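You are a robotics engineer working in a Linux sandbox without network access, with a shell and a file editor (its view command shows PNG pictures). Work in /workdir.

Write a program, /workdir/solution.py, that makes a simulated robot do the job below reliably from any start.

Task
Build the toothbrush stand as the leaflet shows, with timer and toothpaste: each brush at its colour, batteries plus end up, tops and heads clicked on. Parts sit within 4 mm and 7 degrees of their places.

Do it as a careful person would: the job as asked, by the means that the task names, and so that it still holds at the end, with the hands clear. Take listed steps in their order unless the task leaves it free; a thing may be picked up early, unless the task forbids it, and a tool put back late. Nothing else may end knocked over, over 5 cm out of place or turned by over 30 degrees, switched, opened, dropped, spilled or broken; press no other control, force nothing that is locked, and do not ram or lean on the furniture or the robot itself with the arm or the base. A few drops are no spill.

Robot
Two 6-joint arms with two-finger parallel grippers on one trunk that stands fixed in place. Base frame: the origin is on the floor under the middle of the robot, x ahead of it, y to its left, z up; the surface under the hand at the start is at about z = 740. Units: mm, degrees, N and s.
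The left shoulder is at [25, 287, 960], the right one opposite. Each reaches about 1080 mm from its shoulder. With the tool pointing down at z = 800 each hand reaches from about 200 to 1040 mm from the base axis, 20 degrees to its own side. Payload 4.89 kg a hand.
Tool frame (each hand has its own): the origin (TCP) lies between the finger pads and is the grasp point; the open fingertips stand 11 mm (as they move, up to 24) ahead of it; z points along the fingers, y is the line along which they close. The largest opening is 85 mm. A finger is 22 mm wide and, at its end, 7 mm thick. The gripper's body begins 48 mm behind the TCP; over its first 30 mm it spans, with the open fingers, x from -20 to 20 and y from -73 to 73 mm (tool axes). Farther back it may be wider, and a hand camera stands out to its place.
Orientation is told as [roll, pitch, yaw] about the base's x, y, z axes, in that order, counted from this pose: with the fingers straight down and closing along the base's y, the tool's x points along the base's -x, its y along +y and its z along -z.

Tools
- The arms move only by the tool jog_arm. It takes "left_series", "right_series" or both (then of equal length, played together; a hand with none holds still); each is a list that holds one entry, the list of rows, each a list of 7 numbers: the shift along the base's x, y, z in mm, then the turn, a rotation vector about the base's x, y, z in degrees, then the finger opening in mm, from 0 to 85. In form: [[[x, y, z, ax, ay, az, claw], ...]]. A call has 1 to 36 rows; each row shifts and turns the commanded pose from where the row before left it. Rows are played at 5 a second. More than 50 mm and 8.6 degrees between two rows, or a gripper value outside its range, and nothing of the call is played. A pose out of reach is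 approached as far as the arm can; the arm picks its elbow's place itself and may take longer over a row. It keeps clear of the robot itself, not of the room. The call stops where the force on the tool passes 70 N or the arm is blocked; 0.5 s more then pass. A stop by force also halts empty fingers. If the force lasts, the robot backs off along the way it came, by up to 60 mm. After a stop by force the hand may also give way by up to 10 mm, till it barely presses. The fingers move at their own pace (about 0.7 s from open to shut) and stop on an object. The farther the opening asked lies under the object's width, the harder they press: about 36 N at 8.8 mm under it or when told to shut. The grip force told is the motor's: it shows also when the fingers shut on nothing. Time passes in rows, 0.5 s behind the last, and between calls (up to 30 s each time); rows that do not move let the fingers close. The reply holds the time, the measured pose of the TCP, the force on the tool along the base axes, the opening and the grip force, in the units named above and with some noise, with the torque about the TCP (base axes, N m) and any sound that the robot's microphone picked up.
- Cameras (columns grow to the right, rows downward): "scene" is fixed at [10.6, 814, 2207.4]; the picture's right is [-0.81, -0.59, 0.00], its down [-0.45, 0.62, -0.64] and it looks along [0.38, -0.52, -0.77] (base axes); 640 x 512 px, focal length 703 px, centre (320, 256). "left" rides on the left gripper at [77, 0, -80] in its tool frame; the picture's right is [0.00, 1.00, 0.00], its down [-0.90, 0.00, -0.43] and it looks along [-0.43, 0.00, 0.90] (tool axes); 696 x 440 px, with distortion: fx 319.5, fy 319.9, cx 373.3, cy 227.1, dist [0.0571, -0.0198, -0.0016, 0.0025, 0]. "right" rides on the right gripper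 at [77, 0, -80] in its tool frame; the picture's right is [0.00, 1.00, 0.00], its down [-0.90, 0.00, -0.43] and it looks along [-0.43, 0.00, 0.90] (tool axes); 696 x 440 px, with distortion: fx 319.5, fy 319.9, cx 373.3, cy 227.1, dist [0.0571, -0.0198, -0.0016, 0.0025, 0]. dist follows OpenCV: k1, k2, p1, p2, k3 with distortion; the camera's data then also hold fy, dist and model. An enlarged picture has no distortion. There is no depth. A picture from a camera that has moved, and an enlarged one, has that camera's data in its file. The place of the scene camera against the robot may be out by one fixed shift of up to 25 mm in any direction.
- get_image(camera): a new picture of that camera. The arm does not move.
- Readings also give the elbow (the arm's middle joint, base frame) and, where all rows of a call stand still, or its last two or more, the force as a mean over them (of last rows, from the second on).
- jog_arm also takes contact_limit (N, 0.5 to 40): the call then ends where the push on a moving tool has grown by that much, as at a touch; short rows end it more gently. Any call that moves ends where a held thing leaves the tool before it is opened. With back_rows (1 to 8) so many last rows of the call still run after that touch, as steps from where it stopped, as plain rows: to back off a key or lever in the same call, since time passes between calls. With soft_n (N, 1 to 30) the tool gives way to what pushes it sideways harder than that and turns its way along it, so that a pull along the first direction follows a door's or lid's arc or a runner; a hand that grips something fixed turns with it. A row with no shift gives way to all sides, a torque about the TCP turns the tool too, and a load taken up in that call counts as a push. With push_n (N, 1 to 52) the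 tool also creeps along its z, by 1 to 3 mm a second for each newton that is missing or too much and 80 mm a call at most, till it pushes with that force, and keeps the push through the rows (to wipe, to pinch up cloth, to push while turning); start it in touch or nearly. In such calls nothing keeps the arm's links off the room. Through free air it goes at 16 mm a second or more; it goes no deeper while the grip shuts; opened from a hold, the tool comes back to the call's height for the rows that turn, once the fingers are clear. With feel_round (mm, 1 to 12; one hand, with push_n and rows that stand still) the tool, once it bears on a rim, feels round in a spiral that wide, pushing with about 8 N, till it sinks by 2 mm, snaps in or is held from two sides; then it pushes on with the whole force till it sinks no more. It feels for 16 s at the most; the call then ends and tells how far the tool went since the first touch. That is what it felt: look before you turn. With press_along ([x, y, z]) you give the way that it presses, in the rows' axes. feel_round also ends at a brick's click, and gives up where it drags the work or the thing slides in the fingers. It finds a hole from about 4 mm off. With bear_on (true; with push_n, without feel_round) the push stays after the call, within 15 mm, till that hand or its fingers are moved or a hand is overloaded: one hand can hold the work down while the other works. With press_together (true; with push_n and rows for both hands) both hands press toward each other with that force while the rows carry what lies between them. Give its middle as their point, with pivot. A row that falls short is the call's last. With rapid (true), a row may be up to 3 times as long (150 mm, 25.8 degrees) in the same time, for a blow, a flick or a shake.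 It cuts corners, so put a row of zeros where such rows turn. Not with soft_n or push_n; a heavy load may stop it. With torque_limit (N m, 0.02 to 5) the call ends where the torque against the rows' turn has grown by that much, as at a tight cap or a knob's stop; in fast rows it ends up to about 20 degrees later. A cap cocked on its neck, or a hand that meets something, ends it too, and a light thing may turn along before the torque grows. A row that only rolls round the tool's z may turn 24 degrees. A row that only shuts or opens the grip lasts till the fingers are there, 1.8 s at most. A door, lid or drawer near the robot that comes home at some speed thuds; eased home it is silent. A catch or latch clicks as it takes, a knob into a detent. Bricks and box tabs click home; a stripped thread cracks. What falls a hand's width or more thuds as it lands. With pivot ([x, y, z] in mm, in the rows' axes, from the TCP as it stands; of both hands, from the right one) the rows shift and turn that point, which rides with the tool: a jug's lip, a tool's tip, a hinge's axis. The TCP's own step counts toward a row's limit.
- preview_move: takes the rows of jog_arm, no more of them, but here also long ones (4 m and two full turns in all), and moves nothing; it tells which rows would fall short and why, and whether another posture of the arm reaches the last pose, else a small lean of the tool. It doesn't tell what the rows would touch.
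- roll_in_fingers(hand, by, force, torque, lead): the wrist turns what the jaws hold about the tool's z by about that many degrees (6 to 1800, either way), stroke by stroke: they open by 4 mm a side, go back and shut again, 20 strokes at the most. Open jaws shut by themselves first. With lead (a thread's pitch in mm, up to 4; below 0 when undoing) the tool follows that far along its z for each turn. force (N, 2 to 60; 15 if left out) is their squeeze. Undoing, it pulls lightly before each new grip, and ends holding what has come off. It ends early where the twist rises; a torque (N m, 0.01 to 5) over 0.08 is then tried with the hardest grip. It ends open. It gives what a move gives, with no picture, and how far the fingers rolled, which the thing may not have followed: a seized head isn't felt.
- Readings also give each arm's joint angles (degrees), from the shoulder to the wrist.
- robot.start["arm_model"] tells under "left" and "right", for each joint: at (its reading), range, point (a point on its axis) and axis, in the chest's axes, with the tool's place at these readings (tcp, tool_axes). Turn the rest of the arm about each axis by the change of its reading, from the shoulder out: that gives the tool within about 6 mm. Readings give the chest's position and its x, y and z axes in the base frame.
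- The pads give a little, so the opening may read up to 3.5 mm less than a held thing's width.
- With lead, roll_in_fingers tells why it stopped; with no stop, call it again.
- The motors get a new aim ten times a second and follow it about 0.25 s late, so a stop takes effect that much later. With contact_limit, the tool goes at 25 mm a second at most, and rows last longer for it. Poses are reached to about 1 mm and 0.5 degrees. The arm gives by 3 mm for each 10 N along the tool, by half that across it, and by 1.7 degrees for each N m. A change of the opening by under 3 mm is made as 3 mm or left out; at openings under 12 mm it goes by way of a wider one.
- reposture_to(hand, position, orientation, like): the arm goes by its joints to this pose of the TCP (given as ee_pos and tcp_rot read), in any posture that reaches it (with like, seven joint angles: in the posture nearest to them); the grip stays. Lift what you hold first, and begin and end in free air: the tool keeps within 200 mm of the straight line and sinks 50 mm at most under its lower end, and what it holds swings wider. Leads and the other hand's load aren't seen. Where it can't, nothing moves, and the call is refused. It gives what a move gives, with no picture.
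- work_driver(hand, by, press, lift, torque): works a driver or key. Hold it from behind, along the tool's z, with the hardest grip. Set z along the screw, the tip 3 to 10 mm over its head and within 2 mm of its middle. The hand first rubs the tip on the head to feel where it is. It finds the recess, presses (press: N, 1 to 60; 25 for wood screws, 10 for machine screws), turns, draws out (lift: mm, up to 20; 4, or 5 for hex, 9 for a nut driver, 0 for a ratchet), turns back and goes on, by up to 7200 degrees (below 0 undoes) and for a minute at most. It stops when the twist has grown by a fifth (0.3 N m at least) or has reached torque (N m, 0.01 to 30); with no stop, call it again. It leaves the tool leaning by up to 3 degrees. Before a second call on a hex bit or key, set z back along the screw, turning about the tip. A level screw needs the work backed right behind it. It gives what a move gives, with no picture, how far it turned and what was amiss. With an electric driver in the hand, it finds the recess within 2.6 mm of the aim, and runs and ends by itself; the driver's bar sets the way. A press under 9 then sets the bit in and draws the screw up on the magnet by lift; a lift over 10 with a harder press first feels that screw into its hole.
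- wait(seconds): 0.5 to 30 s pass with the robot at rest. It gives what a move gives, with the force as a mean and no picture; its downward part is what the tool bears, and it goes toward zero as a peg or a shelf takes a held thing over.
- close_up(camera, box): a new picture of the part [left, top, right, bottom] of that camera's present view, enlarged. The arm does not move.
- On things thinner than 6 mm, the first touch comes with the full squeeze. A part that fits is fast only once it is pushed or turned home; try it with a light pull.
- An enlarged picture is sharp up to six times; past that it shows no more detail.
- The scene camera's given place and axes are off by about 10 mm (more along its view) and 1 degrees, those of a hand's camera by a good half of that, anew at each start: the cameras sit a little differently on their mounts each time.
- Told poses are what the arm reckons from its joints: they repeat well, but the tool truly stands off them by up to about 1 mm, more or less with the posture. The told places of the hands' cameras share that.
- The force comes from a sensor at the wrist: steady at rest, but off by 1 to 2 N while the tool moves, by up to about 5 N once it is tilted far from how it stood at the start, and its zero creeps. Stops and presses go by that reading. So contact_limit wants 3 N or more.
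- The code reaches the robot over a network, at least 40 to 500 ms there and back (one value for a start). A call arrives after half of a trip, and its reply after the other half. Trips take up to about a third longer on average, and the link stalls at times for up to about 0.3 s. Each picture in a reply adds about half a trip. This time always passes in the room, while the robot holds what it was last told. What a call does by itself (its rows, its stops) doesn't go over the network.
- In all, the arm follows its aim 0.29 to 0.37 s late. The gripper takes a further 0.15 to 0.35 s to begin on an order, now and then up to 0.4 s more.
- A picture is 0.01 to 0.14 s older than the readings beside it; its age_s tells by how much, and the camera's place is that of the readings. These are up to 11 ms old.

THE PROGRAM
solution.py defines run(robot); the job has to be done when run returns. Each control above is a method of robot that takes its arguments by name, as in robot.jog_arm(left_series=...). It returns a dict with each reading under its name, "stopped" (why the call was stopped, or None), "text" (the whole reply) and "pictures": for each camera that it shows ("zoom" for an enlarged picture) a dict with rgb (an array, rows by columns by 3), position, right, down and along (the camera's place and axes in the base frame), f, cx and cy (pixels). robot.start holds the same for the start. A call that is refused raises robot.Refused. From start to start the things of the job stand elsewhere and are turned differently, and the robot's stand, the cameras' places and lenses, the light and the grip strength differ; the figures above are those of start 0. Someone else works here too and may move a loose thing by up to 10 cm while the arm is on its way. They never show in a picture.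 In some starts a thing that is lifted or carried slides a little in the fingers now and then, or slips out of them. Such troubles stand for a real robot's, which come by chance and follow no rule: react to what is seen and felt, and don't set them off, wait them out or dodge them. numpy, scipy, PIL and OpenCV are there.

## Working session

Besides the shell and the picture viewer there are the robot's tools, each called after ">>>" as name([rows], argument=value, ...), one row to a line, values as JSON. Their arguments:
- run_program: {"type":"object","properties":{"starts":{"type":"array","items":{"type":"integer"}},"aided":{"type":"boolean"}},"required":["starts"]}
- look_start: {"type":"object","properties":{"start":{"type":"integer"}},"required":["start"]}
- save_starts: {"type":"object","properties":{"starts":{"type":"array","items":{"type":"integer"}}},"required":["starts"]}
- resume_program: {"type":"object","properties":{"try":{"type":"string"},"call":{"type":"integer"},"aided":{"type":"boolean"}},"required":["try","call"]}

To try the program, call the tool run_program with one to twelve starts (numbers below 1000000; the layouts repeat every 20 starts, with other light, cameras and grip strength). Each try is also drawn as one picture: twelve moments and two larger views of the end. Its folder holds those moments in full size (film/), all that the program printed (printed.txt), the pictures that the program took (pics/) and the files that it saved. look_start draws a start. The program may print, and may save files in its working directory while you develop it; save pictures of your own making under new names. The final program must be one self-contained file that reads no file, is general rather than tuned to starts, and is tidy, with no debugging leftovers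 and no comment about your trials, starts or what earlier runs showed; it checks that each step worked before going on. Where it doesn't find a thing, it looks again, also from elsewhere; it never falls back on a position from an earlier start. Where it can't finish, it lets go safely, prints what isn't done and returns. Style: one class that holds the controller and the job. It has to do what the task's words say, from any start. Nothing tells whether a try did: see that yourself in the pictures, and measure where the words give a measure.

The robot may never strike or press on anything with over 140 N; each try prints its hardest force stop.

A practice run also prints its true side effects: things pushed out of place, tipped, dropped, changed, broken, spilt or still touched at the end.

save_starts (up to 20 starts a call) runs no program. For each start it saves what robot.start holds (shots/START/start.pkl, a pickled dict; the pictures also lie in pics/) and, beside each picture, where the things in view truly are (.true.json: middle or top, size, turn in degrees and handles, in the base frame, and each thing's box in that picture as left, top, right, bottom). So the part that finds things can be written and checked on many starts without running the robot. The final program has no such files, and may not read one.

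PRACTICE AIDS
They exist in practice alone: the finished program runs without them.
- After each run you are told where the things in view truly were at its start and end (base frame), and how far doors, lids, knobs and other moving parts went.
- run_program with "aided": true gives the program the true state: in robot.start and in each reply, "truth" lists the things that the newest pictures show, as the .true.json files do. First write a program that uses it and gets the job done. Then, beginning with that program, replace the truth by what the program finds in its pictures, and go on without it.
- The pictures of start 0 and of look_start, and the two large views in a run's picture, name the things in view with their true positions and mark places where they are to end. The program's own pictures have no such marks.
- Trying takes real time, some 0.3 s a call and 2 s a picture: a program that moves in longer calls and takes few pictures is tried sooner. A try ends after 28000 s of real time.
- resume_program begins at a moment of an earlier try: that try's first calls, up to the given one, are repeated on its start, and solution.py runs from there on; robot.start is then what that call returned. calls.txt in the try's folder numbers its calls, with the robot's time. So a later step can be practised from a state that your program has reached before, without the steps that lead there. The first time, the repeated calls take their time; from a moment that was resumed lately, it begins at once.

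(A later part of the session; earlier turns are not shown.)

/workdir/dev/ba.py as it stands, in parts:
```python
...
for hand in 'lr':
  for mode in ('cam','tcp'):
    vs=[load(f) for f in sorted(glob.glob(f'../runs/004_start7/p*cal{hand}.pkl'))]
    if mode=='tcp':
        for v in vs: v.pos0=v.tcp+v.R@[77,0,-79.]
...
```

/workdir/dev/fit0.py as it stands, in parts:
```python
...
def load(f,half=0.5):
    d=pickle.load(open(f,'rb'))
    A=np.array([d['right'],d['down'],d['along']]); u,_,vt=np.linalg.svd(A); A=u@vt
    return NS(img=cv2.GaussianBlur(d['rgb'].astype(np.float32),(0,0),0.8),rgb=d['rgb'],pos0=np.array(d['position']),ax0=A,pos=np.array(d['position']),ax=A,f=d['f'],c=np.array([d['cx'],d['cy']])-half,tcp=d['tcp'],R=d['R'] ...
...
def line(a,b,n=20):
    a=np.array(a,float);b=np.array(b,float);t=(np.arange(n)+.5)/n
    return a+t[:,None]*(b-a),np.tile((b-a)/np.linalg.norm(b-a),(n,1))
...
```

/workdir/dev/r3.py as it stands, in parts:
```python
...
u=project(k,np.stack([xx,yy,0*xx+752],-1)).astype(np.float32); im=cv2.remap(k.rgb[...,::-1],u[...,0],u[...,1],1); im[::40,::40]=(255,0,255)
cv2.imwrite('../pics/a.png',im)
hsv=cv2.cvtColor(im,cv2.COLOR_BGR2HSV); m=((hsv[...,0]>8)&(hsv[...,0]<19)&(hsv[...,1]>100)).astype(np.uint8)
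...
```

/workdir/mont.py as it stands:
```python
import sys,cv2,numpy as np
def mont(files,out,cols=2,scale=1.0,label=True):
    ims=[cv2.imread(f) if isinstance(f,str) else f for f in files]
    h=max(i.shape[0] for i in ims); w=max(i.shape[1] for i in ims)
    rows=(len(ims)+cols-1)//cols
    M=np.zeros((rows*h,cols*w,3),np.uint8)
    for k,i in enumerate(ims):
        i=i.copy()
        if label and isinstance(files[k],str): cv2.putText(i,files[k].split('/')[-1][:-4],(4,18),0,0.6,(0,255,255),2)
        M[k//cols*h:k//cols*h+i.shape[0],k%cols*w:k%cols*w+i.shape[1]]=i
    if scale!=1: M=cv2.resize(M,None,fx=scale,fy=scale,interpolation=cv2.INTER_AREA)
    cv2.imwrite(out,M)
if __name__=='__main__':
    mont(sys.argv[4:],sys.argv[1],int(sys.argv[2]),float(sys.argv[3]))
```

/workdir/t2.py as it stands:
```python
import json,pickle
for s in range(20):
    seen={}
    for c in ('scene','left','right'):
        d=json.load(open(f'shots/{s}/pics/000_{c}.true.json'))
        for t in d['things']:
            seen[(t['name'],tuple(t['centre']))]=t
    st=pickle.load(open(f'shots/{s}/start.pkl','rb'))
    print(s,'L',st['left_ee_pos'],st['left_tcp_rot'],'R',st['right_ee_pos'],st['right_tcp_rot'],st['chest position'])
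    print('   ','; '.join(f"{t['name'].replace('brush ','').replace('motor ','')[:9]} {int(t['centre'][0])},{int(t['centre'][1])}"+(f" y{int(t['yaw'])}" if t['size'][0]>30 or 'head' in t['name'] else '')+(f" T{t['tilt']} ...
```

View /workdir/pics/a.png

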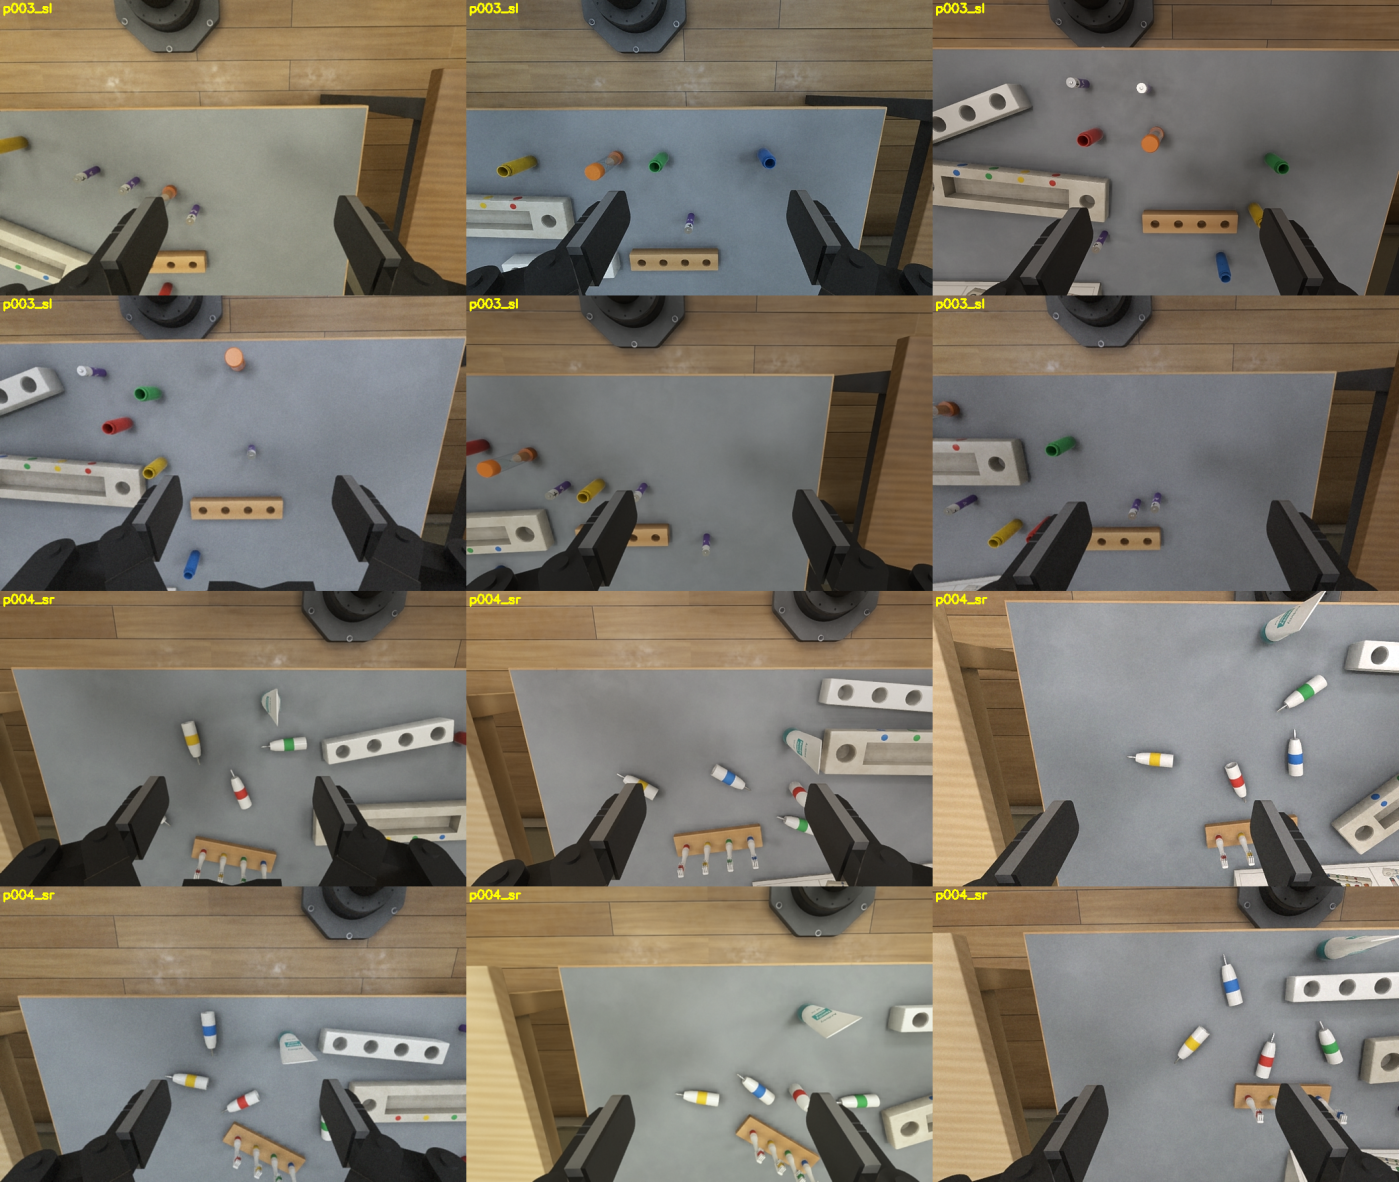

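```bash
cd /workdir
cd dev; sed -e "s/for mode in ('cam','tcp'):/for mode in ('tcp','tool'):/" -e "s/    if mode=='tcp':/    if mode=='tool':\n        for v in vs: v.ax0=NOM@v.R.T\n    if 1:/" -e "/pickle.dump/d" -e "/print(np.array(offs).T)/s/.*/    print(np.array(offs).std(0))/" ba.py > ba2.py; python3 ba2.py | grep -v rms
cat > col.py <<'E'
from fit0 import *
import json
rows={}
for d in sorted(glob.glob('../runs/006_start*')):
    tr=json.load(open(d+'/truth.json'))
    for hand in 'lr':
        vs=[load(f) for f in sorted(glob.glob(d+f'/p*s{hand}.pkl'))]
        px=np.vstack([v.rgb[100:280,100:600].reshape(-1,3) for v in vs[1:3]]); tab=np.median(px,0)
        print(d[-8:],hand,tab,[np.median(v.rgb[200:280,200:500].reshape(-1,3),0)[1] for v in vs])
        ims=[np.clip(v.rgb*(120/tab),0,255).astype(np.uint8) for v in vs]
        for im in ims:
            hsv=cv2.cvtColor(im.astype(np.float32)/255,cv2.COLOR_RGB2HSV)[130:]
            rows.setdefault(hand,[]).append(hsv.reshape(-1,3))
H=np.vstack(rows['l']+rows['r'])
h,_,_=np.histogram2d(H[:,1],(H[:,0]+30)%360,bins=(50,360),range=((0,1),(0,360)))
im=(np.log1p(h)/np.log1p(3000)*255).clip(0,255).astype(np.uint8)[::-1]
im=cv2.applyColorMap(cv2.resize(im,None,fx=3.5,fy=8,interpolation=0),cv2.COLORMAP_TURBO)
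for a in range(-30,330,15): cv2.putText(im,str(a),(int((a+30)*3.5),12),0,.4,(255,255,255),1); cv2.line(im,(int((a+30)*3.5),0),(int((a+30)*3.5),20),(255,255,255))
cv2.imwrite('../pics/a.png',im)
E
python3 col.py
```

```text
l tcp cam [-1.19  0.27 -8.41 -0.09 -0.33 -0.24] stand [543.12 -55.35 765.98 -90.04] g [  55.    -29.56    5.59  110.54   20.57    0.   -143.11   -0.09   13.93  143.13    0.06   17.58]
[0.08 0.13 0.15 0.02 0.01]
l tool cam [-0.6  -0.11 -8.25 -0.02 -0.22 -0.19] stand [543.26 -54.99 765.8  -90.08] g [  54.99  -29.57    5.59  110.53   20.58    0.   -143.14   -0.09   13.95  143.13    0.02   17.59]
[0.08 0.09 0.1  0.03 0.01]
r tcp cam [1.96 2.12 5.47 0.2  0.52 0.02] stand [543.26 -55.53 766.17 -89.94] g [  54.97  -29.56    5.57  110.52   20.57    0.   -143.16   -0.03   13.97  143.19   -0.01   17.54]
[0.09 0.18 0.13 0.02 0.01]
r tool cam [2.03 2.59 5.59 0.12 0.51 0.01] stand [543.31 -55.23 766.44 -89.99] g [  54.91  -29.51    5.56  110.38   20.55    0.   -143.02   -0.     13.96  142.89   -0.06   17.5 ]
[0.14 0.15 0.13 0.03 0.01]
6_start0 l [154. 154. 138.] [np.float64(137.0), np.float64(164.0), np.float64(148.0), np.float64(151.0)]
6_start0 r [146. 144. 143.] [np.float64(135.0), np.float64(135.0), np.float64(138.0), np.float64(141.0)]
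_start11 l [111. 125. 135.] [np.float64(110.0), np.float64(116.0), np.float64(117.0), np.float64(122.0)]
_start11 r [103. 112. 121.] [np.float64(121.0), np.float64(106.0), np.float64(107.0), np.float64(114.0)]
_start14 l [108. 106. 104.] [np.float64(93.0), np.float64(105.0), np.float64(107.0), np.float64(104.0)]
_start14 r [116. 116. 118.] [np.float64(120.0), np.float64(114.0), np.float64(112.0), np.float64(99.0)]
_start18 l [138. 144. 152.] [np.float64(138.0), np.float64(144.0), np.float64(141.0), np.float64(136.0)]
_start18 r [130. 137. 146.] [np.float64(136.0), np.float64(146.0), np.float64(131.0), np.float64(123.0)]
_start19 l [116. 118. 116.] [np.float64(111.0), np.float64(112.0), np.float64(120.0), np.float64(121.0)]
_start19 r [118. 119. 117.] [np.float64(116.0), np.float64(110.0), np.float64(114.0), np.float64(107.0)]
6_start2 l [118. 120. 123.] [np.float64(110.5), np.float64(110.0), np.float64(127.0), np.float64(113.0)]
6_start2 r [143. 141. 138.] [np.float64(130.0), np.float64(136.0), np.float64(137.0), np.float64(135.0)]
6_start3 l [109. 118. 125.] [np.float64(104.0), np.float64(117.0), np.float64(117.0), np.float64(119.0)]
6_start3 r [147. 149. 150.] [np.float64(151.0), np.float64(142.0), np.float64(146.0), np.float64(125.0)]
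6_start5 l [118. 132. 139.] [np.float64(117.0), np.float64(129.0), np.float64(140.0), np.float64(151.0)]
6_start5 r [117.  122.5 127. ] [np.float64(133.0), np.float64(117.0), np.float64(117.0), np.float64(121.0)]
6_start6 l [135. 135. 125.] [np.float64(122.0), np.float64(130.0), np.float64(131.0), np.float64(122.0)]
6_start6 r [147. 150. 143.] [np.float64(157.0), np.float64(154.0), np.float64(142.0), np.float64(134.0)]
6_start8 l [119. 126. 128.] [np.float64(129.0), np.float64(122.0), np.float64(130.0), np.float64(116.0)]
6_start8 r [134. 134. 134.] [np.float64(136.0), np.float64(147.0), np.float64(128.0), np.float64(120.0)]
```

View /workdir/pics/a.png

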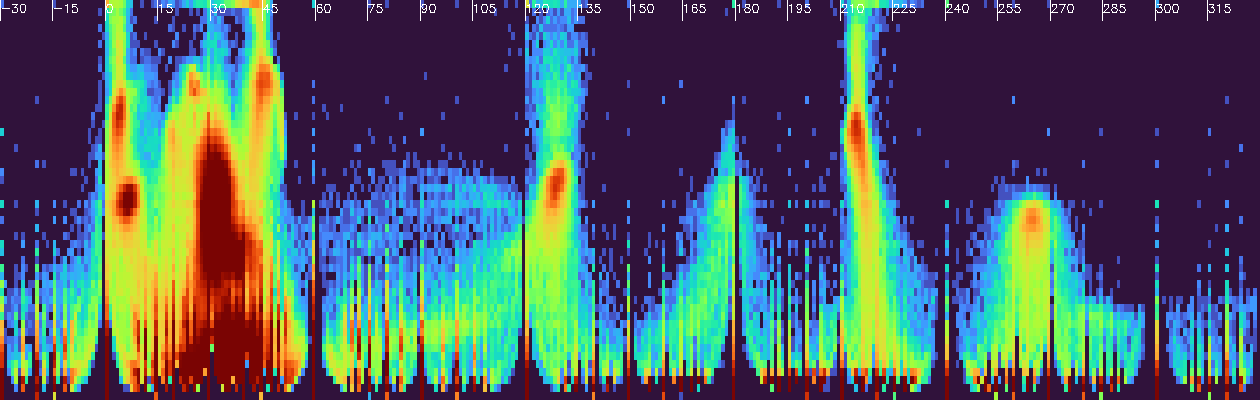

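```bash
cd /workdir/dev; cat > p1_models.py <<'E'
"""Build the toothbrush stand that the leaflet shows, with two arms and their hand cameras.

Parts are found by matching coloured models to survey pictures and measured by fitting the
models' edges to close-ups. Each is measured again in the fingers, fitted by touch and checked.
Units are mm, degrees and N. A pose is a 4 x 4 matrix. A part's frame has its origin in the
middle of its foot and z up; the stand's x runs from red to blue and its dots face -y.
"""
import itertools
from types import SimpleNamespace

import cv2
import numpy as np
from scipy.optimize import least_squares
from scipy.spatial.transform import Rotation

HANDS = ("left", "right")
COLOURS = ("red", "yellow", "green", "blue")
SLOTS = dict(zip(COLOURS, (-82.5, -27.5, 27.5, 82.5)))
HUES = {"red": (3, 9), "orange": (22, 5.5), "wood": (31, 7), "yellow": (47, 8), "green": (127, 22),
        "teal": (176, 17), "blue": (216, 14), "purple": (265, 22)}
TABLE = 740.0
RACK_HEIGHT = 12.0
DOT_Y = -29.55
CAMERA_PLACE = np.array([77.0, 0.0, -80.0])
CAMERA_AXES = np.array([[0.0, -0.9027, -0.4303], [1.0, 0.0, 0.0], [0.0, -0.4303, 0.9027]])
TOOL_DOWN = np.diag([-1.0, 1.0, -1.0, 1.0])
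RAY_STEPS = np.r_[0.8, 1.5, 2.5, np.arange(4.0, 130.0, 3.5)]


# ---------------------------------------------------------------- geometry

def shift(x=0.0, y=0.0, z=0.0):
    pose = np.eye(4)
    pose[:3, 3] = x, y, z
    return pose


def turn(x=0.0, y=0.0, z=0.0):
    """The pose that turns by this rotation vector."""
    pose = np.eye(4)
    pose[:3, :3] = Rotation.from_rotvec([x, y, z], degrees=True).as_matrix()
    return pose


def twist(six):
    return shift(*six[:3]) @ turn(*six[3:])


def inverse(pose):
    return np.linalg.inv(pose)


def apply(pose, points):
    return np.asarray(points, float) @ pose[:3, :3].T + pose[:3, 3]


def unit(vectors):
    return vectors / np.maximum(np.linalg.norm(vectors, axis=-1, keepdims=True), 1e-9)


def wrap(angle):
    return (angle + 180.0) % 360.0 - 180.0


def bearing(vector):
    return float(np.degrees(np.arctan2(vector[1], vector[0])))


def lean(pose):
    """The angle between a pose's z and the vertical."""
    return float(np.degrees(np.arccos(np.clip(pose[2, 2], -1.0, 1.0))))


def tool_pose(place, yaw, tilt=0.0):
    """The tool with its camera looking toward yaw; tilt raises the fingers toward that side."""
    return shift(*place) @ turn(z=yaw) @ turn(y=-tilt) @ TOOL_DOWN


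def grid(*axes):
    return np.array(list(itertools.product(*axes)), float)


def ramp(values, low, high):
    return np.clip((values - low) / (high - low), 0.0, 1.0)


# ---------------------------------------------------------------- models

def circle(z, radius, x=0.0, y=0.0, count=40):
    """Points of a level circle, each followed by its tangent."""
    angle = (np.arange(count) + 0.5) * 2 * np.pi / count
    cos, sin = np.cos(angle), np.sin(angle)
    return np.c_[x + radius * cos, y + radius * sin, z + 0 * cos, -sin, cos, 0 * cos]


def line(start, end, count):
    """Points of a straight edge, each followed by its tangent."""
    start, end = np.array(start, float), np.array(end, float)
    along = (np.arange(count)[:, None] + 0.5) / count
    return np.c_[start + along * (end - start), np.tile(unit(end - start), (count, 1))]


def rectangle(z, half_x, half_y, corner=3.0):
    sides = []
    for side in (-1, 1):
        sides.append(line([corner - half_x, side * half_y, z], [half_x - corner, side * half_y, z], 40))
        sides.append(line([side * half_x, corner - half_y, z], [side * half_x, half_y - corner, z], 14))
    return np.vstack(sides)


def section(z, half_x, paint, half_y=None, y=0.0, power=2.0):
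    """A level cut through a part, a superellipse; its paint holds up to the next cut."""
    return (z, half_x, half_x if half_y is None else half_y, y, power), paint


def loft(sections, edges, mark):
    """A part's model: surface samples, sharp edges, and the middle of its coloured mark."""
    rows = np.array([row for row, _ in sections], float)
    paints = [paint for _, paint in sections]
    closed = np.vstack([rows[0] * [1, 0, 0, 1, 1], rows, rows[-1] * [1, 0, 0, 1, 1]])
    angle = (np.arange(48) + 0.5) * np.pi / 24
    cos, sin = np.cos(angle), np.sin(angle)

    def ring(z, half_x, half_y, y, power):
        scale = (np.abs(cos) ** power + np.abs(sin) ** power) ** (-1 / power)
        return np.c_[half_x * scale * cos, y + half_y * scale * sin, z + 0 * cos]

    points, rises, labels = [], [], []
    for low, high, paint in zip(closed, closed[1:], paints[:1] + paints):
        low, high = ring(*low), ring(*high)
        count = int(np.ceil(np.linalg.norm(high - low, axis=1).max() / 2.5))
        for step in range(count):
            points.append(low + (step + 0.5) / count * (high - low))
            rises.append((high - low) / count)
            labels.append(paint)
    points, rises = np.array(points), np.array(rises)
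    faces = np.cross(np.roll(points, -1, 1) - np.roll(points, 1, 1), rises) / 2
    return SimpleNamespace(
        rows=rows, height=rows[-1, 0], points=points, rises=unit(rises), faces=faces,
        paints=np.repeat(np.array(labels)[:, None], len(angle), 1), edges=np.vstack(edges),
        cloud=np.vstack([points[::2, ::4].reshape(-1, 3), points[-1, :1]]),
        mark=np.array(mark, float), is_round=bool(np.all(rows[:, 1] == rows[:, 2])))


def slab(half_x, half_y, height, edges):
    """The model of a box, which is measured by the sharp edges of its top alone."""
    xs, ys = (np.linspace(-half, half, int(half / 4) + 1) for half in (half_x, half_y))
    return SimpleNamespace(
        rows=np.array([[z, half_x, half_y, 0.0, 30.0] for z in (0.0, height)]), height=height,
        points=None, edges=np.vstack(edges), cloud=grid(xs, ys, [height / 2, height]), is_round=False)


MODELS = {
    "stand": slab(175, 40, 26, [rectangle(26, 110.5, 20.55), circle(26, 13.95, -143), circle(26, 17.55, 143)]
                  + [circle(26, 5.57, x, DOT_Y, 24) for x in SLOTS.values()]),
    "liner": slab(110, 20, 32, [rectangle(31.3, 109.6, 19.6, 6)]
                  + [circle(32, 13.15, x) for x in SLOTS.values()]),
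    "barrel": loft([section(0, 11.5, "own"), section(50, 11.5, "own"), section(50, 9.25, "own"),
                    section(58, 9.25, "own")],
                   [circle(0.4, 11.3), circle(50, 11.5), circle(58, 9.25), circle(58, 8.1)], (0, 0, 33)),
    "battery": loft([section(0, 7.1, "own"), section(34.5, 7.1, "white"), section(48.7, 7.1, "any"),
                     section(48.7, 2.5, "any"), section(50.3, 2.5, "any")],
                    [circle(0.3, 7.1), circle(34.5, 7.1), circle(48.7, 7.1)], (0, 0, 17)),
    "top": loft([section(0, 11.5, "white"), section(22, 11.5, "own"), section(40, 11.4, "white"),
                 section(57, 9.2, "white"), section(65, 7.0, "white"), section(65, 1.6, "any"),
                 section(82, 1.6, "any"), section(83, 0.8, "any")],
                [circle(0, 11.5), circle(22, 11.5), circle(40, 11.4), circle(65, 7.0)], (0, 0, 31)),
    "head": loft([section(0, 6.5, "white"), section(2, 6.5, "own"), section(11, 6.5, "white"),
                  section(19, 6.5, "white"), section(30, 4.5, "white"), section(52, 3.7, "white"),
                  section(52, 5.0, "white", 8.5, -3, 6), section(58.5, 5.0, "bristle", 8.5, -3, 6),
                  section(65, 5.0, "white", 8.5, -3, 6), section(72, 5.0, "white", 8.5, -3, 6),
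                  section(72, 5.25, "white", 2.5, 3, 4), section(74, 5.0, "white", 2.3, 3, 4)],
                 [circle(0, 6.5), circle(2, 6.5), circle(11, 6.5), line([-4, 5.2, 74], [4, 5.2, 74], 8),
                  line([-4.9, 1, 73.7], [-4.9, 5, 73.7], 4), line([4.9, 1, 73.7], [4.9, 5, 73.7], 4)],
                 (0, 0, 6.5)),
    "timer": loft([section(0, 12.5, "own"), section(12, 12.5, "own"), section(12, 11.7, "any"),
                   section(73, 11.7, "any"), section(73, 12.5, "own"), section(85, 12.5, "own")],
                  [circle(0.4, 12.3), circle(12, 12.5), circle(73, 12.5), circle(84.6, 12.3)], (0, 0, 82)),
    "paste": loft([section(0, 16, "own"), section(20, 16, "white"), section(57, 19.2, "label", 10.0),
                   section(76, 20.9, "white", 6.9), section(112, 24, "white", 1.0),
                   section(120, 24, "white", 1.0, 0, 4)],
                  [circle(0.4, 15.8), circle(20, 16), line([-23, 0, 120.1], [23, 0, 120.1], 30)], (0, 0, 10)),
}
MODELS["head"].paints[(MODELS["head"].paints == "bristle") & (MODELS["head"].points[..., 1] < 0)] = "own"
MODELS["paste"].paints[(MODELS["paste"].paints == "label") & (abs(MODELS["paste"].points[..., 0]) < 12)] = "own"


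def inside(thing, points, skin=0.35):
    """Which points lie deeper than the skin within a thing."""
    local, rows = apply(inverse(thing.pose), points), thing.model.rows
    z = local[..., 2]
    half_x, half_y, y, power = (np.interp(z, rows[:, 0], rows[:, k]) for k in range(1, 5))
    across = np.abs(local[..., 0]) / np.maximum(half_x - skin, 0.01)
    deep = np.abs(local[..., 1] - y) / np.maximum(half_y - skin, 0.01)
    within = np.minimum(across, 2) ** power + np.minimum(deep, 2) ** power < 1
    return within & (z > skin) & (z < thing.model.height - skin)


def cloud(thing):
    return apply(thing.pose, thing.model.cloud)


def middle(thing):
    return apply(thing.pose, [0, 0, thing.model.height / 2])


def fingertip(opening):
    """How far the fingertips stand ahead of the TCP; the fingers swing on 57 mm links."""
    return np.sqrt(57.15 ** 2 - (opening / 2 - 6.2) ** 2) - 32.6


def hand_boxes(opening):
    """The hand as boxes (low and high corner) in the tool frame; the first six are the fingers."""
    tip, gap = fingertip(opening), opening / 2
    finger = [[-11, gap, tip - 38, 11, gap + 7.5, tip], [-9, gap + 7, tip - 42, 9, gap + 13.5, tip - 6],
              [-16, gap + 2, tip - 66, 16, gap + 33, tip - 39]]
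    mirrored = [[x0, -y1, z0, x1, -y0, z1] for x0, y0, z0, x1, y1, z1 in finger]
    links = max(56.0, gap + 34)
    body = [[-20, -links, -70, 20, links, -46], [-20, -links - 11, -103, 20, links + 11, -58],
            [-38, -38, -330, 38, 38, -102], [-56, -19, -121, -30, 19, -82], [38, -22, -127, 99, 22, -82]]
    return np.array(finger + mirrored + body, float).reshape(-1, 2, 3)


def box_gap(boxes, points):
    """The least distance from the points to the boxes."""
    beyond = np.maximum(np.maximum(boxes[:, :1] - points, points - boxes[:, 1:]), 0.0)
    return float(np.sqrt((beyond ** 2).sum(-1).min())) if len(points) else np.inf
E
cat > p2_vision.py <<'E'


# ---------------------------------------------------------------- pictures

def make_view(picture, tool, opening, camera):
    """An undistorted picture with its tool pose; camera holds the hand's mount and table grey."""
    return SimpleNamespace(rgb=picture["rgb"], focal=picture["f"], tool=tool, opening=opening, camera=camera,
                           centre=np.array([picture["cx"], picture["cy"]]) - 0.5, maps={},
                           smooth=cv2.GaussianBlur(picture["rgb"].astype(np.float32), (0, 0), 0.9))


def mount_pose(error):
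    """The camera's pose in the tool frame, given the six errors of its mount."""
    nominal = shift(*CAMERA_PLACE)
    nominal[:3, :3] = CAMERA_AXES
    return nominal @ twist(error)


def eye(view):
    return apply(view.tool, view.camera.mount[:3, 3])


def project(view, points):
    local = apply(inverse(view.tool @ view.camera.mount), points)
    return local[..., :2] / np.maximum(local[..., 2:], 1.0) * view.focal + view.centre


def rays(view, pixels):
    flat = (np.asarray(pixels, float) - view.centre) / view.focal
    return unit(np.concatenate([flat, np.ones_like(flat[..., :1])], -1) @ (view.tool @ view.camera.mount)[:3, :3].T)


def at_height(view, pixels, z):
    """Where the rays through these pixels cross the level z."""
    way, start = rays(view, pixels), eye(view)
    return start + way * (z - start[2]) / np.minimum(way[..., 2:], -0.05)


def sample(image, pixels, mode=cv2.INTER_LINEAR):
    pixels = pixels.astype(np.float32)
    return cv2.remap(image, pixels[..., 0], pixels[..., 1], mode)


def behind_fingers(view, points, margin):
    boxes = hand_boxes(view.opening)[:7] + np.array([-margin, margin])[:, None]
    start = apply(inverse(view.tool), points)
    way = view.camera.mount[:3, 3] - start + 1e-9
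    low, high = (boxes[:, :1] - start) / way, (boxes[:, 1:] - start) / way
    enter, leave = np.minimum(low, high).max(-1), np.maximum(low, high).min(-1)
    return ((enter < leave) & (leave > 0)).any(0)


def hidden(view, points, things, steps=RAY_STEPS):
    """Which points the things hide from the camera."""
    path = points[:, None] + unit(eye(view) - points)[:, None] * steps[:, None]
    result = np.zeros(len(points), bool)
    for thing in things:
        if len(points) and np.linalg.norm(path[::4, ::4] - middle(thing), axis=-1).min() < \
                thing.model.height / 2 + thing.model.rows[:, 1].max() + 15:
            result |= inside(thing, path).any(1)
    return result


def colour_map(view, name):
    """How surely each pixel shows a colour, or "white", or is "clear" of the fingers."""
    if name in view.maps:
        return view.maps[name]
    height, width = view.rgb.shape[:2]
    if name == "hsv":
        result = cv2.cvtColor(view.smooth * (0.47 / view.camera.grey).astype(np.float32), cv2.COLOR_RGB2HSV)
    elif name == "clear":
        pixels = grid(np.linspace(0, height, 56), np.linspace(0, width, 88))[:, ::-1]
        free = ~behind_fingers(view, eye(view) + 300 * rays(view, pixels), 3.0)
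        result = cv2.resize(free.reshape(56, 88).astype(np.float32), (width, height))
        result *= view.rgb.max(-1) > 0
    else:
        hue, saturation, value = cv2.split(colour_map(view, "hsv"))
        if name == "white":
            result = ramp(saturation, 0.3, 0.2) * (0.3 * ramp(value, 0.22, 0.32) + 0.7 * ramp(value, 0.5, 0.62))
        else:
            centre, width = HUES[name]
            faintest = 0.33 if centre < 60 else 0.2
            result = (ramp(np.abs(wrap(hue - centre)), 1.3 * width, 0.8 * width) * ramp(value, 0.03, 0.08)
                      * ramp(saturation, faintest - 0.08, faintest + 0.08))
    view.maps[name] = result.astype(np.float32)
    return view.maps[name]


def blobs(view, colour):
    """The middles of a colour's patches, in pixels."""
    mask = (colour_map(view, colour) * colour_map(view, "clear") > 0.5).astype(np.uint8)
    _, _, stats, centres = cv2.connectedComponentsWithStats(mask)
    side = np.sqrt(stats[1:, cv2.CC_STAT_AREA]) / view.focal
    return centres[1:][(side > 0.008) & (side < 0.45)]


# ---------------------------------------------------------------- finding things by their colours

def likeness(views, thing, moves, others=()):
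    """How well the pictures show a part's colours (0 to 1) after each of these shifts."""
    model, pick = thing.model, (slice(None, None, 2), slice(None, None, 4))
    points = apply(thing.pose, model.points[pick].reshape(-1, 3))
    faces, paints = model.faces[pick].reshape(-1, 3) @ thing.pose[:3, :3].T, model.paints[pick].ravel()
    centre = apply(thing.pose, model.mark)
    halo = centre + circle(0, model.rows[0, 1] + 12, count=12)[:, :3]
    shown = {paint: np.zeros(len(moves)) for paint in ("own", "white", "halo") if paint in paints or paint == "halo"}
    seen = {paint: np.zeros(len(moves)) for paint in shown}
    for view in views:
        if np.abs(project(view, centre) - np.array(view.rgb.shape[1::-1]) / 2).max() > 420:
            continue
        area = (faces * unit(eye(view) - points)).sum(1)
        area[area > 0] *= ~hidden(view, points[area > 0], [thing, *others], RAY_STEPS[::2])
        for paint in shown:
            chosen = (area > 0) & (paints == paint)
            spots, weights = (halo, np.ones(len(halo))) if paint == "halo" else (points[chosen], area[chosen])
            if len(spots):
                pixels = project(view, spots + moves[:, None])
                weights = sample(colour_map(view, "clear"), pixels) * weights
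                values = sample(colour_map(view, "white" if paint == "white" else thing.colour), pixels)
                shown[paint] += (weights * values).sum(1)
                seen[paint] += weights.sum(1)
    share = {paint: shown[paint] / (seen[paint] + 3.0) for paint in shown}
    return share["own"] * share.get("white", 1.0) * (1 - share["halo"] ** 2)


def rest_poses(kind, table, lying):
    """The ways in which a part can rest, with its foot over the origin."""
    model = MODELS[kind]
    if not lying:
        yaws = [0] if model.is_round else range(0, 360 if kind == "head" else 180, 30)
        floors = [table + RACK_HEIGHT, table] if kind == "head" else [table]
        return [shift(z=floor) @ turn(z=yaw) for floor in floors for yaw in yaws]
    droop, rolls = {"top": (1.0, [0]), "paste": (7.5, [90]), "head": (1.0, [0, 90, 180])}.get(kind, (0.0, [0]))
    return [shift(z=table + model.rows[0, 1]) @ turn(z=heading) @ turn(y=90 + droop) @ turn(z=roll)
            for heading in range(0, 360, 20) for roll in rolls]


def climb(views, thing, others):
    """Shifts and turns a part on the table to where it fits the pictures best; gives that fit."""
    score, mark = 0.0, thing.model.mark
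    fixed_yaw = thing.model.is_round and lean(thing.pose) < 10
    for step, swing in ((2.5, 10.0), (1.5, 5.0), (0.7, 2.5)):
        moves = grid(*[np.arange(-2, 3) * step] * 2, [0])
        pivot, trials = shift(*apply(thing.pose, mark)), []
        for angle in [0] if fixed_yaw else (0, -swing, swing):
            trial = moved(thing, pivot @ turn(z=angle) @ inverse(pivot) @ thing.pose)
            scores = likeness(views, trial, moves, others)
            trials.append((scores.max(), shift(*moves[scores.argmax()]) @ trial.pose))
        score, thing.pose = max(trials, key=lambda trial: trial[0])
    return score


def moved(thing, pose):
    return SimpleNamespace(**{**vars(thing), "pose": pose})


def search_part(views, part, table, others, lying, allowed):
    """The best match for a part among all patches of its colour, as (score, pose)."""
    poses, trials = rest_poses(part.kind, table, lying), []
    mark = part.model.mark
    heights = {round(apply(poses[0], mark)[2])} | ({round(table + 66)} if part.kind == "paste" and not lying else set())
    seeds = np.vstack([at_height(view, blobs(view, part.colour), z) for view in views for z in heights])
    seeds = [seed for seed in seeds if allowed(seed)
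             and not any(inside(other, [*seed[:2], table + 14], -3.0) for other in others)]
    moves = grid(*[np.arange(-8, 9, 4.0)] * 2, [0])
    while seeds:
        near = np.linalg.norm(np.array(seeds)[:, :2] - seeds[0][:2], axis=1) < 10
        seed = np.array(seeds)[near].mean(0)
        seeds = [spot for spot, used in zip(seeds, near) if not used]
        first = moved(part, shift(*(seed - apply(poses[0], mark))[:2]) @ poses[0])
        if tint(views, part.colour, apply(first.pose, mark) + moves) < 0.3:
            continue
        for pose in poses:
            trial = moved(part, shift(*(seed - apply(pose, mark))[:2]) @ pose)
            scores = likeness(views, trial, moves)
            trials.append((scores.max(), moved(part, shift(*moves[scores.argmax()]) @ trial.pose)))
    best = [trial for _, trial in sorted(trials, key=lambda trial: -trial[0])[:4]]
    results = [(climb(views, trial, others), trial.pose) for trial in best]
    return max(results, key=lambda result: result[0], default=(0.0, None))


def tint(views, colour, points):
    """The share of the pictures that show a colour at any of the points, among those that see them."""
    shown = seen = 0.0
    for view in views:
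        pixels = project(view, points[None])
        clear = sample(colour_map(view, "clear"), pixels)
        shown += (clear * sample(colour_map(view, colour), pixels)).max()
        seen += clear.mean()
    return shown / (seen + 0.1)


def overhead(views, colour, z):
    """A plan of the workplace at the level z (rows along x, 2 mm each): where the pictures show a colour."""
    xs, ys = np.meshgrid(np.arange(150.0, 1150.0, 2), np.arange(-900.0, 900.0, 2), indexing="ij")
    points, shown, seen = np.stack([xs, ys, np.full_like(xs, z)], -1), 0.0, 0.0
    for view in views:
        pixels = project(view, points)
        weight = sample(colour_map(view, "clear"), pixels) * (400 / np.linalg.norm(points - eye(view), axis=-1)) ** 2
        shown, seen = shown + weight * sample(colour_map(view, colour), pixels), seen + weight
    return (shown / (seen + 0.02)).astype(np.float32), points


def match_plan(plan, points, pattern, half, yaws):
    """The score and level pose at which a pattern, a function of local x and y, fits a plan best."""
    xs, ys = np.meshgrid(*[np.arange(-half, half + 1, 2.0)] * 2, indexing="ij")
    results = []
    for yaw in yaws:
        cos, sin = np.cos(np.radians(yaw)), np.sin(np.radians(yaw))
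        kernel = pattern(cos * xs + sin * ys, cos * ys - sin * xs).astype(np.float32)
        kernel = np.where(kernel > 0, kernel / kernel[kernel > 0].sum(), kernel / -kernel[kernel < 0].sum())
        fit = cv2.filter2D(plan, -1, kernel, borderType=cv2.BORDER_CONSTANT)
        place = points[np.unravel_index(fit.argmax(), fit.shape)]
        results.append((float(fit.max()), shift(*place) @ turn(z=yaw)))
    return max(results, key=lambda result: result[0])


def search_liner(views, table):
    """The liner: a white bar with darker holes and a darker surround."""
    def pattern(x, y):
        hole = np.min([np.hypot(x - slot, y) for slot in SLOTS.values()], 0)
        outside = np.maximum(abs(x) - 110, abs(y) - 20)
        return 1.0 * ((outside < -2) & (hole > 14)) - 3.0 * (hole < 12) - 1.0 * ((outside > 3) & (outside < 12))
    plan, points = overhead(views, "white", table + 32)
    score, pose = match_plan(plan, points, pattern, 126, range(0, 180, 3))
    return score, shift(z=-32) @ pose


def search_leaflet(views, table):
    """The foot of the leaflet: a long white edge that faces the robot."""
    def pattern(x, y):
        return 1.0 * ((abs(y) < 205) & (x > 2) & (x < 110)) - 1.0 * (
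            ((abs(y) < 205) & (x < -2) & (x > -24)) | ((abs(abs(y) - 245) < 15) & (abs(x - 15) < 15)))
    return match_plan(*overhead(views, "white", table + 3), pattern, 266, range(-60, 61, 3))


def search_stand(views, table):
    """The stand, from its row of dots: every two dots suggest a pose that the others must bear out."""
    dots = np.array([[x, DOT_Y, 26.0] for x in SLOTS.values()])
    between = np.array([[x, y, 26.0] for x in (-143, -110, -55, 0, 55, 110, 143) for y in (DOT_Y, -DOT_Y)])
    best = (0.0, None)
    for view in views:
        spots = [at_height(view, blobs(view, colour), table + 26) for colour in COLOURS]
        for i, j in itertools.combinations(range(4), 2):
            for first, second in itertools.product(spots[i], spots[j]):
                if abs(np.linalg.norm(second - first) / (dots[j, 0] - dots[i, 0]) - 1) > 0.07:
                    continue
                pose = (shift(*(first + second) / 2) @ turn(z=bearing(second - first))
                        @ shift(*-(dots[i] + dots[j]) / 2))
                misses = [np.linalg.norm(seen - dot, axis=1).min(initial=99.0)
                          for seen, dot in zip(spots, apply(pose, dots))]
                stone = sample(colour_map(view, "white"), project(view, apply(pose, between))[None]).mean()
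                score = float(np.mean(ramp(np.array(misses), 7.0, 1.0)) * (0.5 + 0.5 * stone))
                best = max(best, (score, pose), key=lambda result: result[0])
    return best


def search_boards(views, table):
    """Points on wooden boards, on the book and beyond the table's edge."""
    wood, points = overhead(views, "wood", table + 14)
    mask = (wood + overhead(views, "red", table + 14)[0] > 0.4).astype(np.uint8)
    mask = cv2.morphologyEx(mask, cv2.MORPH_CLOSE, np.ones((7, 7), np.uint8))
    mask = cv2.morphologyEx(mask, cv2.MORPH_OPEN, cv2.getStructuringElement(cv2.MORPH_ELLIPSE, (15, 15)))
    return points[::3, ::3][mask[::3, ::3] > 0] + [0, 0, 4]


# ---------------------------------------------------------------- measuring things by their edges

def outline(view, thing, others):
    """The visible points of a thing's edges and silhouette, and their tangents."""
    model, edges = thing.model, thing.model.edges
    if model.points is not None:
        facing = (model.faces * (apply(inverse(thing.pose), eye(view)) - model.points)).sum(-1)
        after = np.roll(facing, -1, 1)
        level, k = np.nonzero((facing * after < 0) & (np.abs(model.rises[..., 2]) > 0.5))
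        share = (facing[level, k] / (facing[level, k] - after[level, k]))[:, None]
        points = (1 - share) * model.points[level, k] + share * np.roll(model.points, -1, 1)[level, k]
        edges = np.vstack([edges, np.c_[points, model.rises[level, k]]])
    points, tangents = apply(thing.pose, edges[:, :3]), edges[:, 3:] @ thing.pose[:3, :3].T
    pixels, size = project(view, points), np.array(view.rgb.shape[1::-1])
    keep = np.all((pixels > 5) & (pixels < size - 6), axis=1) & ~behind_fingers(view, points, 0.7)
    keep[keep] = ~hidden(view, points[keep], [thing, *others])
    return points[keep], tangents[keep]


def edge_profiles(view, points, tangents, reach):
    """How sharply the picture changes across each outline point, up to reach mm to either side."""
    pixels = project(view, points)
    along = unit(project(view, points + 0.05 * tangents) - pixels)
    normals = along[:, ::-1] * [-1, 1]
    scale = view.focal / apply(inverse(view.tool @ view.camera.mount), points.mean(0))[2]
    half = int(max(2.5, reach * scale) * 2) + 2
    steps = np.arange(-half, half + 1) * 0.5
    across = pixels[:, None] + steps[:, None] * normals[:, None]
    colours = sum(sample(view.smooth, across + side * along[:, None], cv2.INTER_CUBIC) for side in (-1.5, 0, 1.5))
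    sharpness = np.linalg.norm(colours[:, 2:] - colours[:, :-2], axis=-1) * 40 / view.camera.grey.mean()
    return SimpleNamespace(points=points, pixels=pixels, normals=normals, scale=scale,
                           steps=steps[1:-1], sharpness=sharpness)


def nearest_edges(profiles, expected, width):
    """For each profile, the place in pixels of the likeliest edge near the expected one, or NaN."""
    left, centre, right = (profiles.sharpness[:, k:k + len(profiles.steps) - 2] for k in range(3))
    places = profiles.steps[1:-1] + 0.25 * (left - right) / np.minimum(left - 2 * centre + right, -1e-6)
    merit = np.sqrt(np.minimum(centre, 25)) * np.exp(-((places - expected[:, None]) / width) ** 2)
    merit = np.where((centre > left) & (centre >= right) & (centre > 2.5), merit, 0.0)
    return np.where(merit.max(1) > 0.1, places[np.arange(len(places)), merit.argmax(1)], np.nan)


def fit_edges(views, thing, spread, pivot=None, others=(), reach=3.0):
    """Moves a thing so that its outline lies on the pictures' edges; gives the share that does.

    spread holds the expected error of its pose, as three shifts and three turns of the pivot pose.
    """
    pivot = shift(*middle(thing)) if pivot is None else pivot
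    start, spread, error, share = thing.pose, np.array(spread, float), np.zeros(6), 0.0
    for stage, span in enumerate((reach, reach / 2, 1.0, 0.7)):
        found = []
        for view in views:
            points, tangents = outline(view, thing, others)
            if len(points) > 8:
                profiles = edge_profiles(view, points, tangents, span)
                nudged = [apply(pivot @ twist(0.01 * axis) @ inverse(pivot), points) for axis in np.eye(6)]
                profiles.slopes = ((project(view, np.array(nudged)) - profiles.pixels) * profiles.normals).sum(-1).T * 100
                found.append(profiles)
        if not found:
            return 0.0
        step = best_guess(found, spread, reach) if stage == 0 else np.zeros(6)
        slopes = np.vstack([profiles.slopes / profiles.scale for profiles in found])
        for width in (1.0, 0.7, 0.5, 0.5):
            gaps = np.concatenate([nearest_edges(p, p.slopes @ step, max(1.5, width * p.scale)) / p.scale for p in found])
            weights = np.nan_to_num(1 / (1 + ((gaps - slopes @ step) / (0.4 * width)) ** 2)) / 0.5 ** 2
            step = np.linalg.solve((slopes.T * weights) @ slopes + np.diag(spread ** -2),
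                                   (slopes.T * weights) @ np.nan_to_num(gaps) - error / spread ** 2)
        error += step
        thing.pose = pivot @ twist(error) @ inverse(pivot) @ start
        limit = np.concatenate([np.full(len(p.points), max(0.35, 0.7 / p.scale)) for p in found])
        share = float(np.mean(np.abs(gaps - slopes @ step) < limit))
    return share


def best_guess(found, spread, reach):
    """Of many random small moves, the one that lays the most outline points on edges."""
    guesses = np.random.default_rng(0).normal(size=(3000, 6)) * np.minimum(spread, [reach / 2] * 3 + [2 * reach] * 3)
    guesses[:1000] *= 0.4
    merit = 0.0
    for profiles in found:
        edges = np.sqrt(np.minimum(profiles.sharpness, 16))
        edges[:, [0, -1]] = edges.mean()
        index = np.clip(np.rint((guesses @ profiles.slopes.T - profiles.steps[0]) * 2), 0, edges.shape[1] - 1)
        merit = merit + edges[np.arange(len(edges)), index.astype(int)].sum(1)
    return guesses[np.argmax(merit)]


def calibrate(views, stand, table):
    """Finds a hand camera's mount and the stand's pose from pictures of the stand.

    Gives the share of the stand's edges that the worst picture bears out.
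    """
    camera, start, solution = views[0].camera, stand.pose, np.zeros(10)
    spread = np.array([6, 6, 6, 0.7, 0.7, 0.7, 50, 50, 0.6, 50])

    def set_up(values):
        camera.mount = mount_pose(values[:6])
        stand.pose = shift(*values[6:9]) @ shift(z=table - start[2, 3]) @ start @ turn(z=values[9])

    def misses(values):
        set_up(values)
        return [((project(view, apply(stand.pose, local)) - seen) * normals).sum(-1) / scale
                for view, local, seen, normals, scale in matches]

    matches = []
    for view in views:
        alone = moved(stand, search_stand([view], table)[1])
        if alone.pose is None:
            return 0.0
        fit_edges([view], alone, [3, 3, 10, 1.5, 1.5, 1.5], reach=4.0)
        profiles = edge_profiles(view, *outline(view, alone, ()), 1.0)
        gaps = nearest_edges(profiles, np.zeros(len(profiles.points)), 2.0)
        good = np.isfinite(gaps)
        seen = profiles.pixels[good] + gaps[good, None] * profiles.normals[good]
        matches.append((view, apply(inverse(alone.pose), profiles.points[good]), seen,
                        profiles.normals[good], profiles.scale))
    for loss in ("linear", "cauchy"):
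        solution = least_squares(lambda values: np.concatenate([*misses(values), values / spread]),
                                 solution, loss=loss, f_scale=0.4).x
    return min(float(np.mean(np.abs(gaps) < 0.6)) for gaps in misses(solution))
E
cat > off.py <<'E'
import pickle,glob,json,sys,time,os
H=os.path.dirname(os.path.abspath(__file__))
exec(open(H+'/p1_models.py').read()+open(H+'/p2_vision.py').read())
np.set_printoptions(precision=2,suppress=True,linewidth=200)
NS=SimpleNamespace
def cam(): return NS(mount=mount_pose(np.zeros(6)),grey=np.array([120.,120,120]))
def lv(f,c):
    d=pickle.load(open(f,'rb')); T=np.eye(4); T[:3,:3]=d['R']; T[:3,3]=d['tcp']
    return make_view(d,T,d['opening'],c)
def thing(kind,colour=None,pose=None): return NS(kind=kind,colour=colour,model=MODELS[kind],pose=pose)
def draw(v,things,z=1,others=()):
    im=cv2.resize(v.rgb[...,::-1],None,fx=z,fy=z,interpolation=cv2.INTER_CUBIC)
    for t in things:
        if t.pose is None: continue
        for q in project(v,outline(v,t,others)[0]):
            cv2.circle(im,tuple(np.round(((q+.5)*z-.5)*16).astype(int)),10,(255,0,255),-1,cv2.LINE_AA,4)
    return im
def grey(vs): return np.median(np.vstack([v.rgb[120:280,100:600].reshape(-1,3) for v in vs]),0).astype(float)
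E
cat > t_cal.py <<'E'
from off import *
cams={}
for h in 'lr':
    c=cams[h]=cam(); vs=[lv(f,c) for f in sorted(glob.glob(f'../runs/004_start7/p*cal{h}.pkl'))]
    c.grey=grey([lv(glob.glob(f'../runs/004_start7/p*full{h}.pkl')[0],c)])
    for sel in ([0,6,10,13],[2,6,10,13,14],[1,5,9,13],[2,6,10,12,14],range(16)):
        c.mount=mount_pose(np.zeros(6))
        t0=time.time(); s=thing('stand',None,search_stand([vs[0]],740)[1]); q=calibrate([vs[i] for i in sel],s,740)
        print(h,round(q,2),c.mount[:3,3],c.mount[:3,2]*57.3,c.mount[0,0]*57.3,s.pose[:3,3],bearing(s.pose[:3,0]),time.time()-t0)
pickle.dump(cams,open('cams7.pkl','wb'))
E
python3 t_cal.py
```

```text
l 0.91 [ 80.08  -0.66 -86.47] [-24.53   0.25  51.78] -0.0027901552204807056 [543.16 -54.9  739.76] -89.97919602546918 0.3373696804046631
l 0.91 [ 80.39  -0.79 -86.41] [-24.59   0.27  51.76] -0.0280608391486821 [543.17 -54.93 739.83] -90.01806013911657 0.26605701446533203
l 0.98 [ 80.32  -0.73 -86.92] [-24.56   0.21  51.77] -0.1830311095384172 [543.28 -55.14 740.31] -90.17514121050952 0.2835273742675781
l 0.91 [ 80.78  -0.74 -85.85] [-24.67   0.25  51.72] -0.07166458103541899 [543.19 -54.94 739.42] -90.07502790361548 0.3151538372039795
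l 0.91 [ 80.59  -0.62 -86.29] [-24.64   0.22  51.73] -0.08463944992656373 [543.24 -54.98 739.79] -90.07412568463957 0.8747761249542236
r 0.92 [ 72.57   2.07 -75.35] [-24.78  -0.56  51.66] -0.5866120893259253 [543.18 -55.35 740.5 ] -90.39024040374382 0.251511812210083
r 0.9 [ 71.99   2.92 -75.58] [-24.65  -0.71  51.72] -0.3385264465980816 [543.22 -55.16 740.53] -90.08955964232489 0.23628568649291992
r 0.98 [ 72.17   2.63 -75.46] [-24.74  -0.64  51.68] -0.4171043688801821 [543.39 -55.18 740.54] -90.18215623665148 0.2171642780303955
r 0.91 [ 72.33   3.44 -75.  ] [-24.72  -0.88  51.69] -0.6092906540177359 [543.23 -55.24 740.07] -90.3757634202982 0.1945667266845703
r 0.86 [ 72.32   2.12 -75.24] [-24.77  -0.53  51.67] -0.21666394676720022 [543.31 -55.23 740.41] -89.99727924597832 0.637423038482666
```

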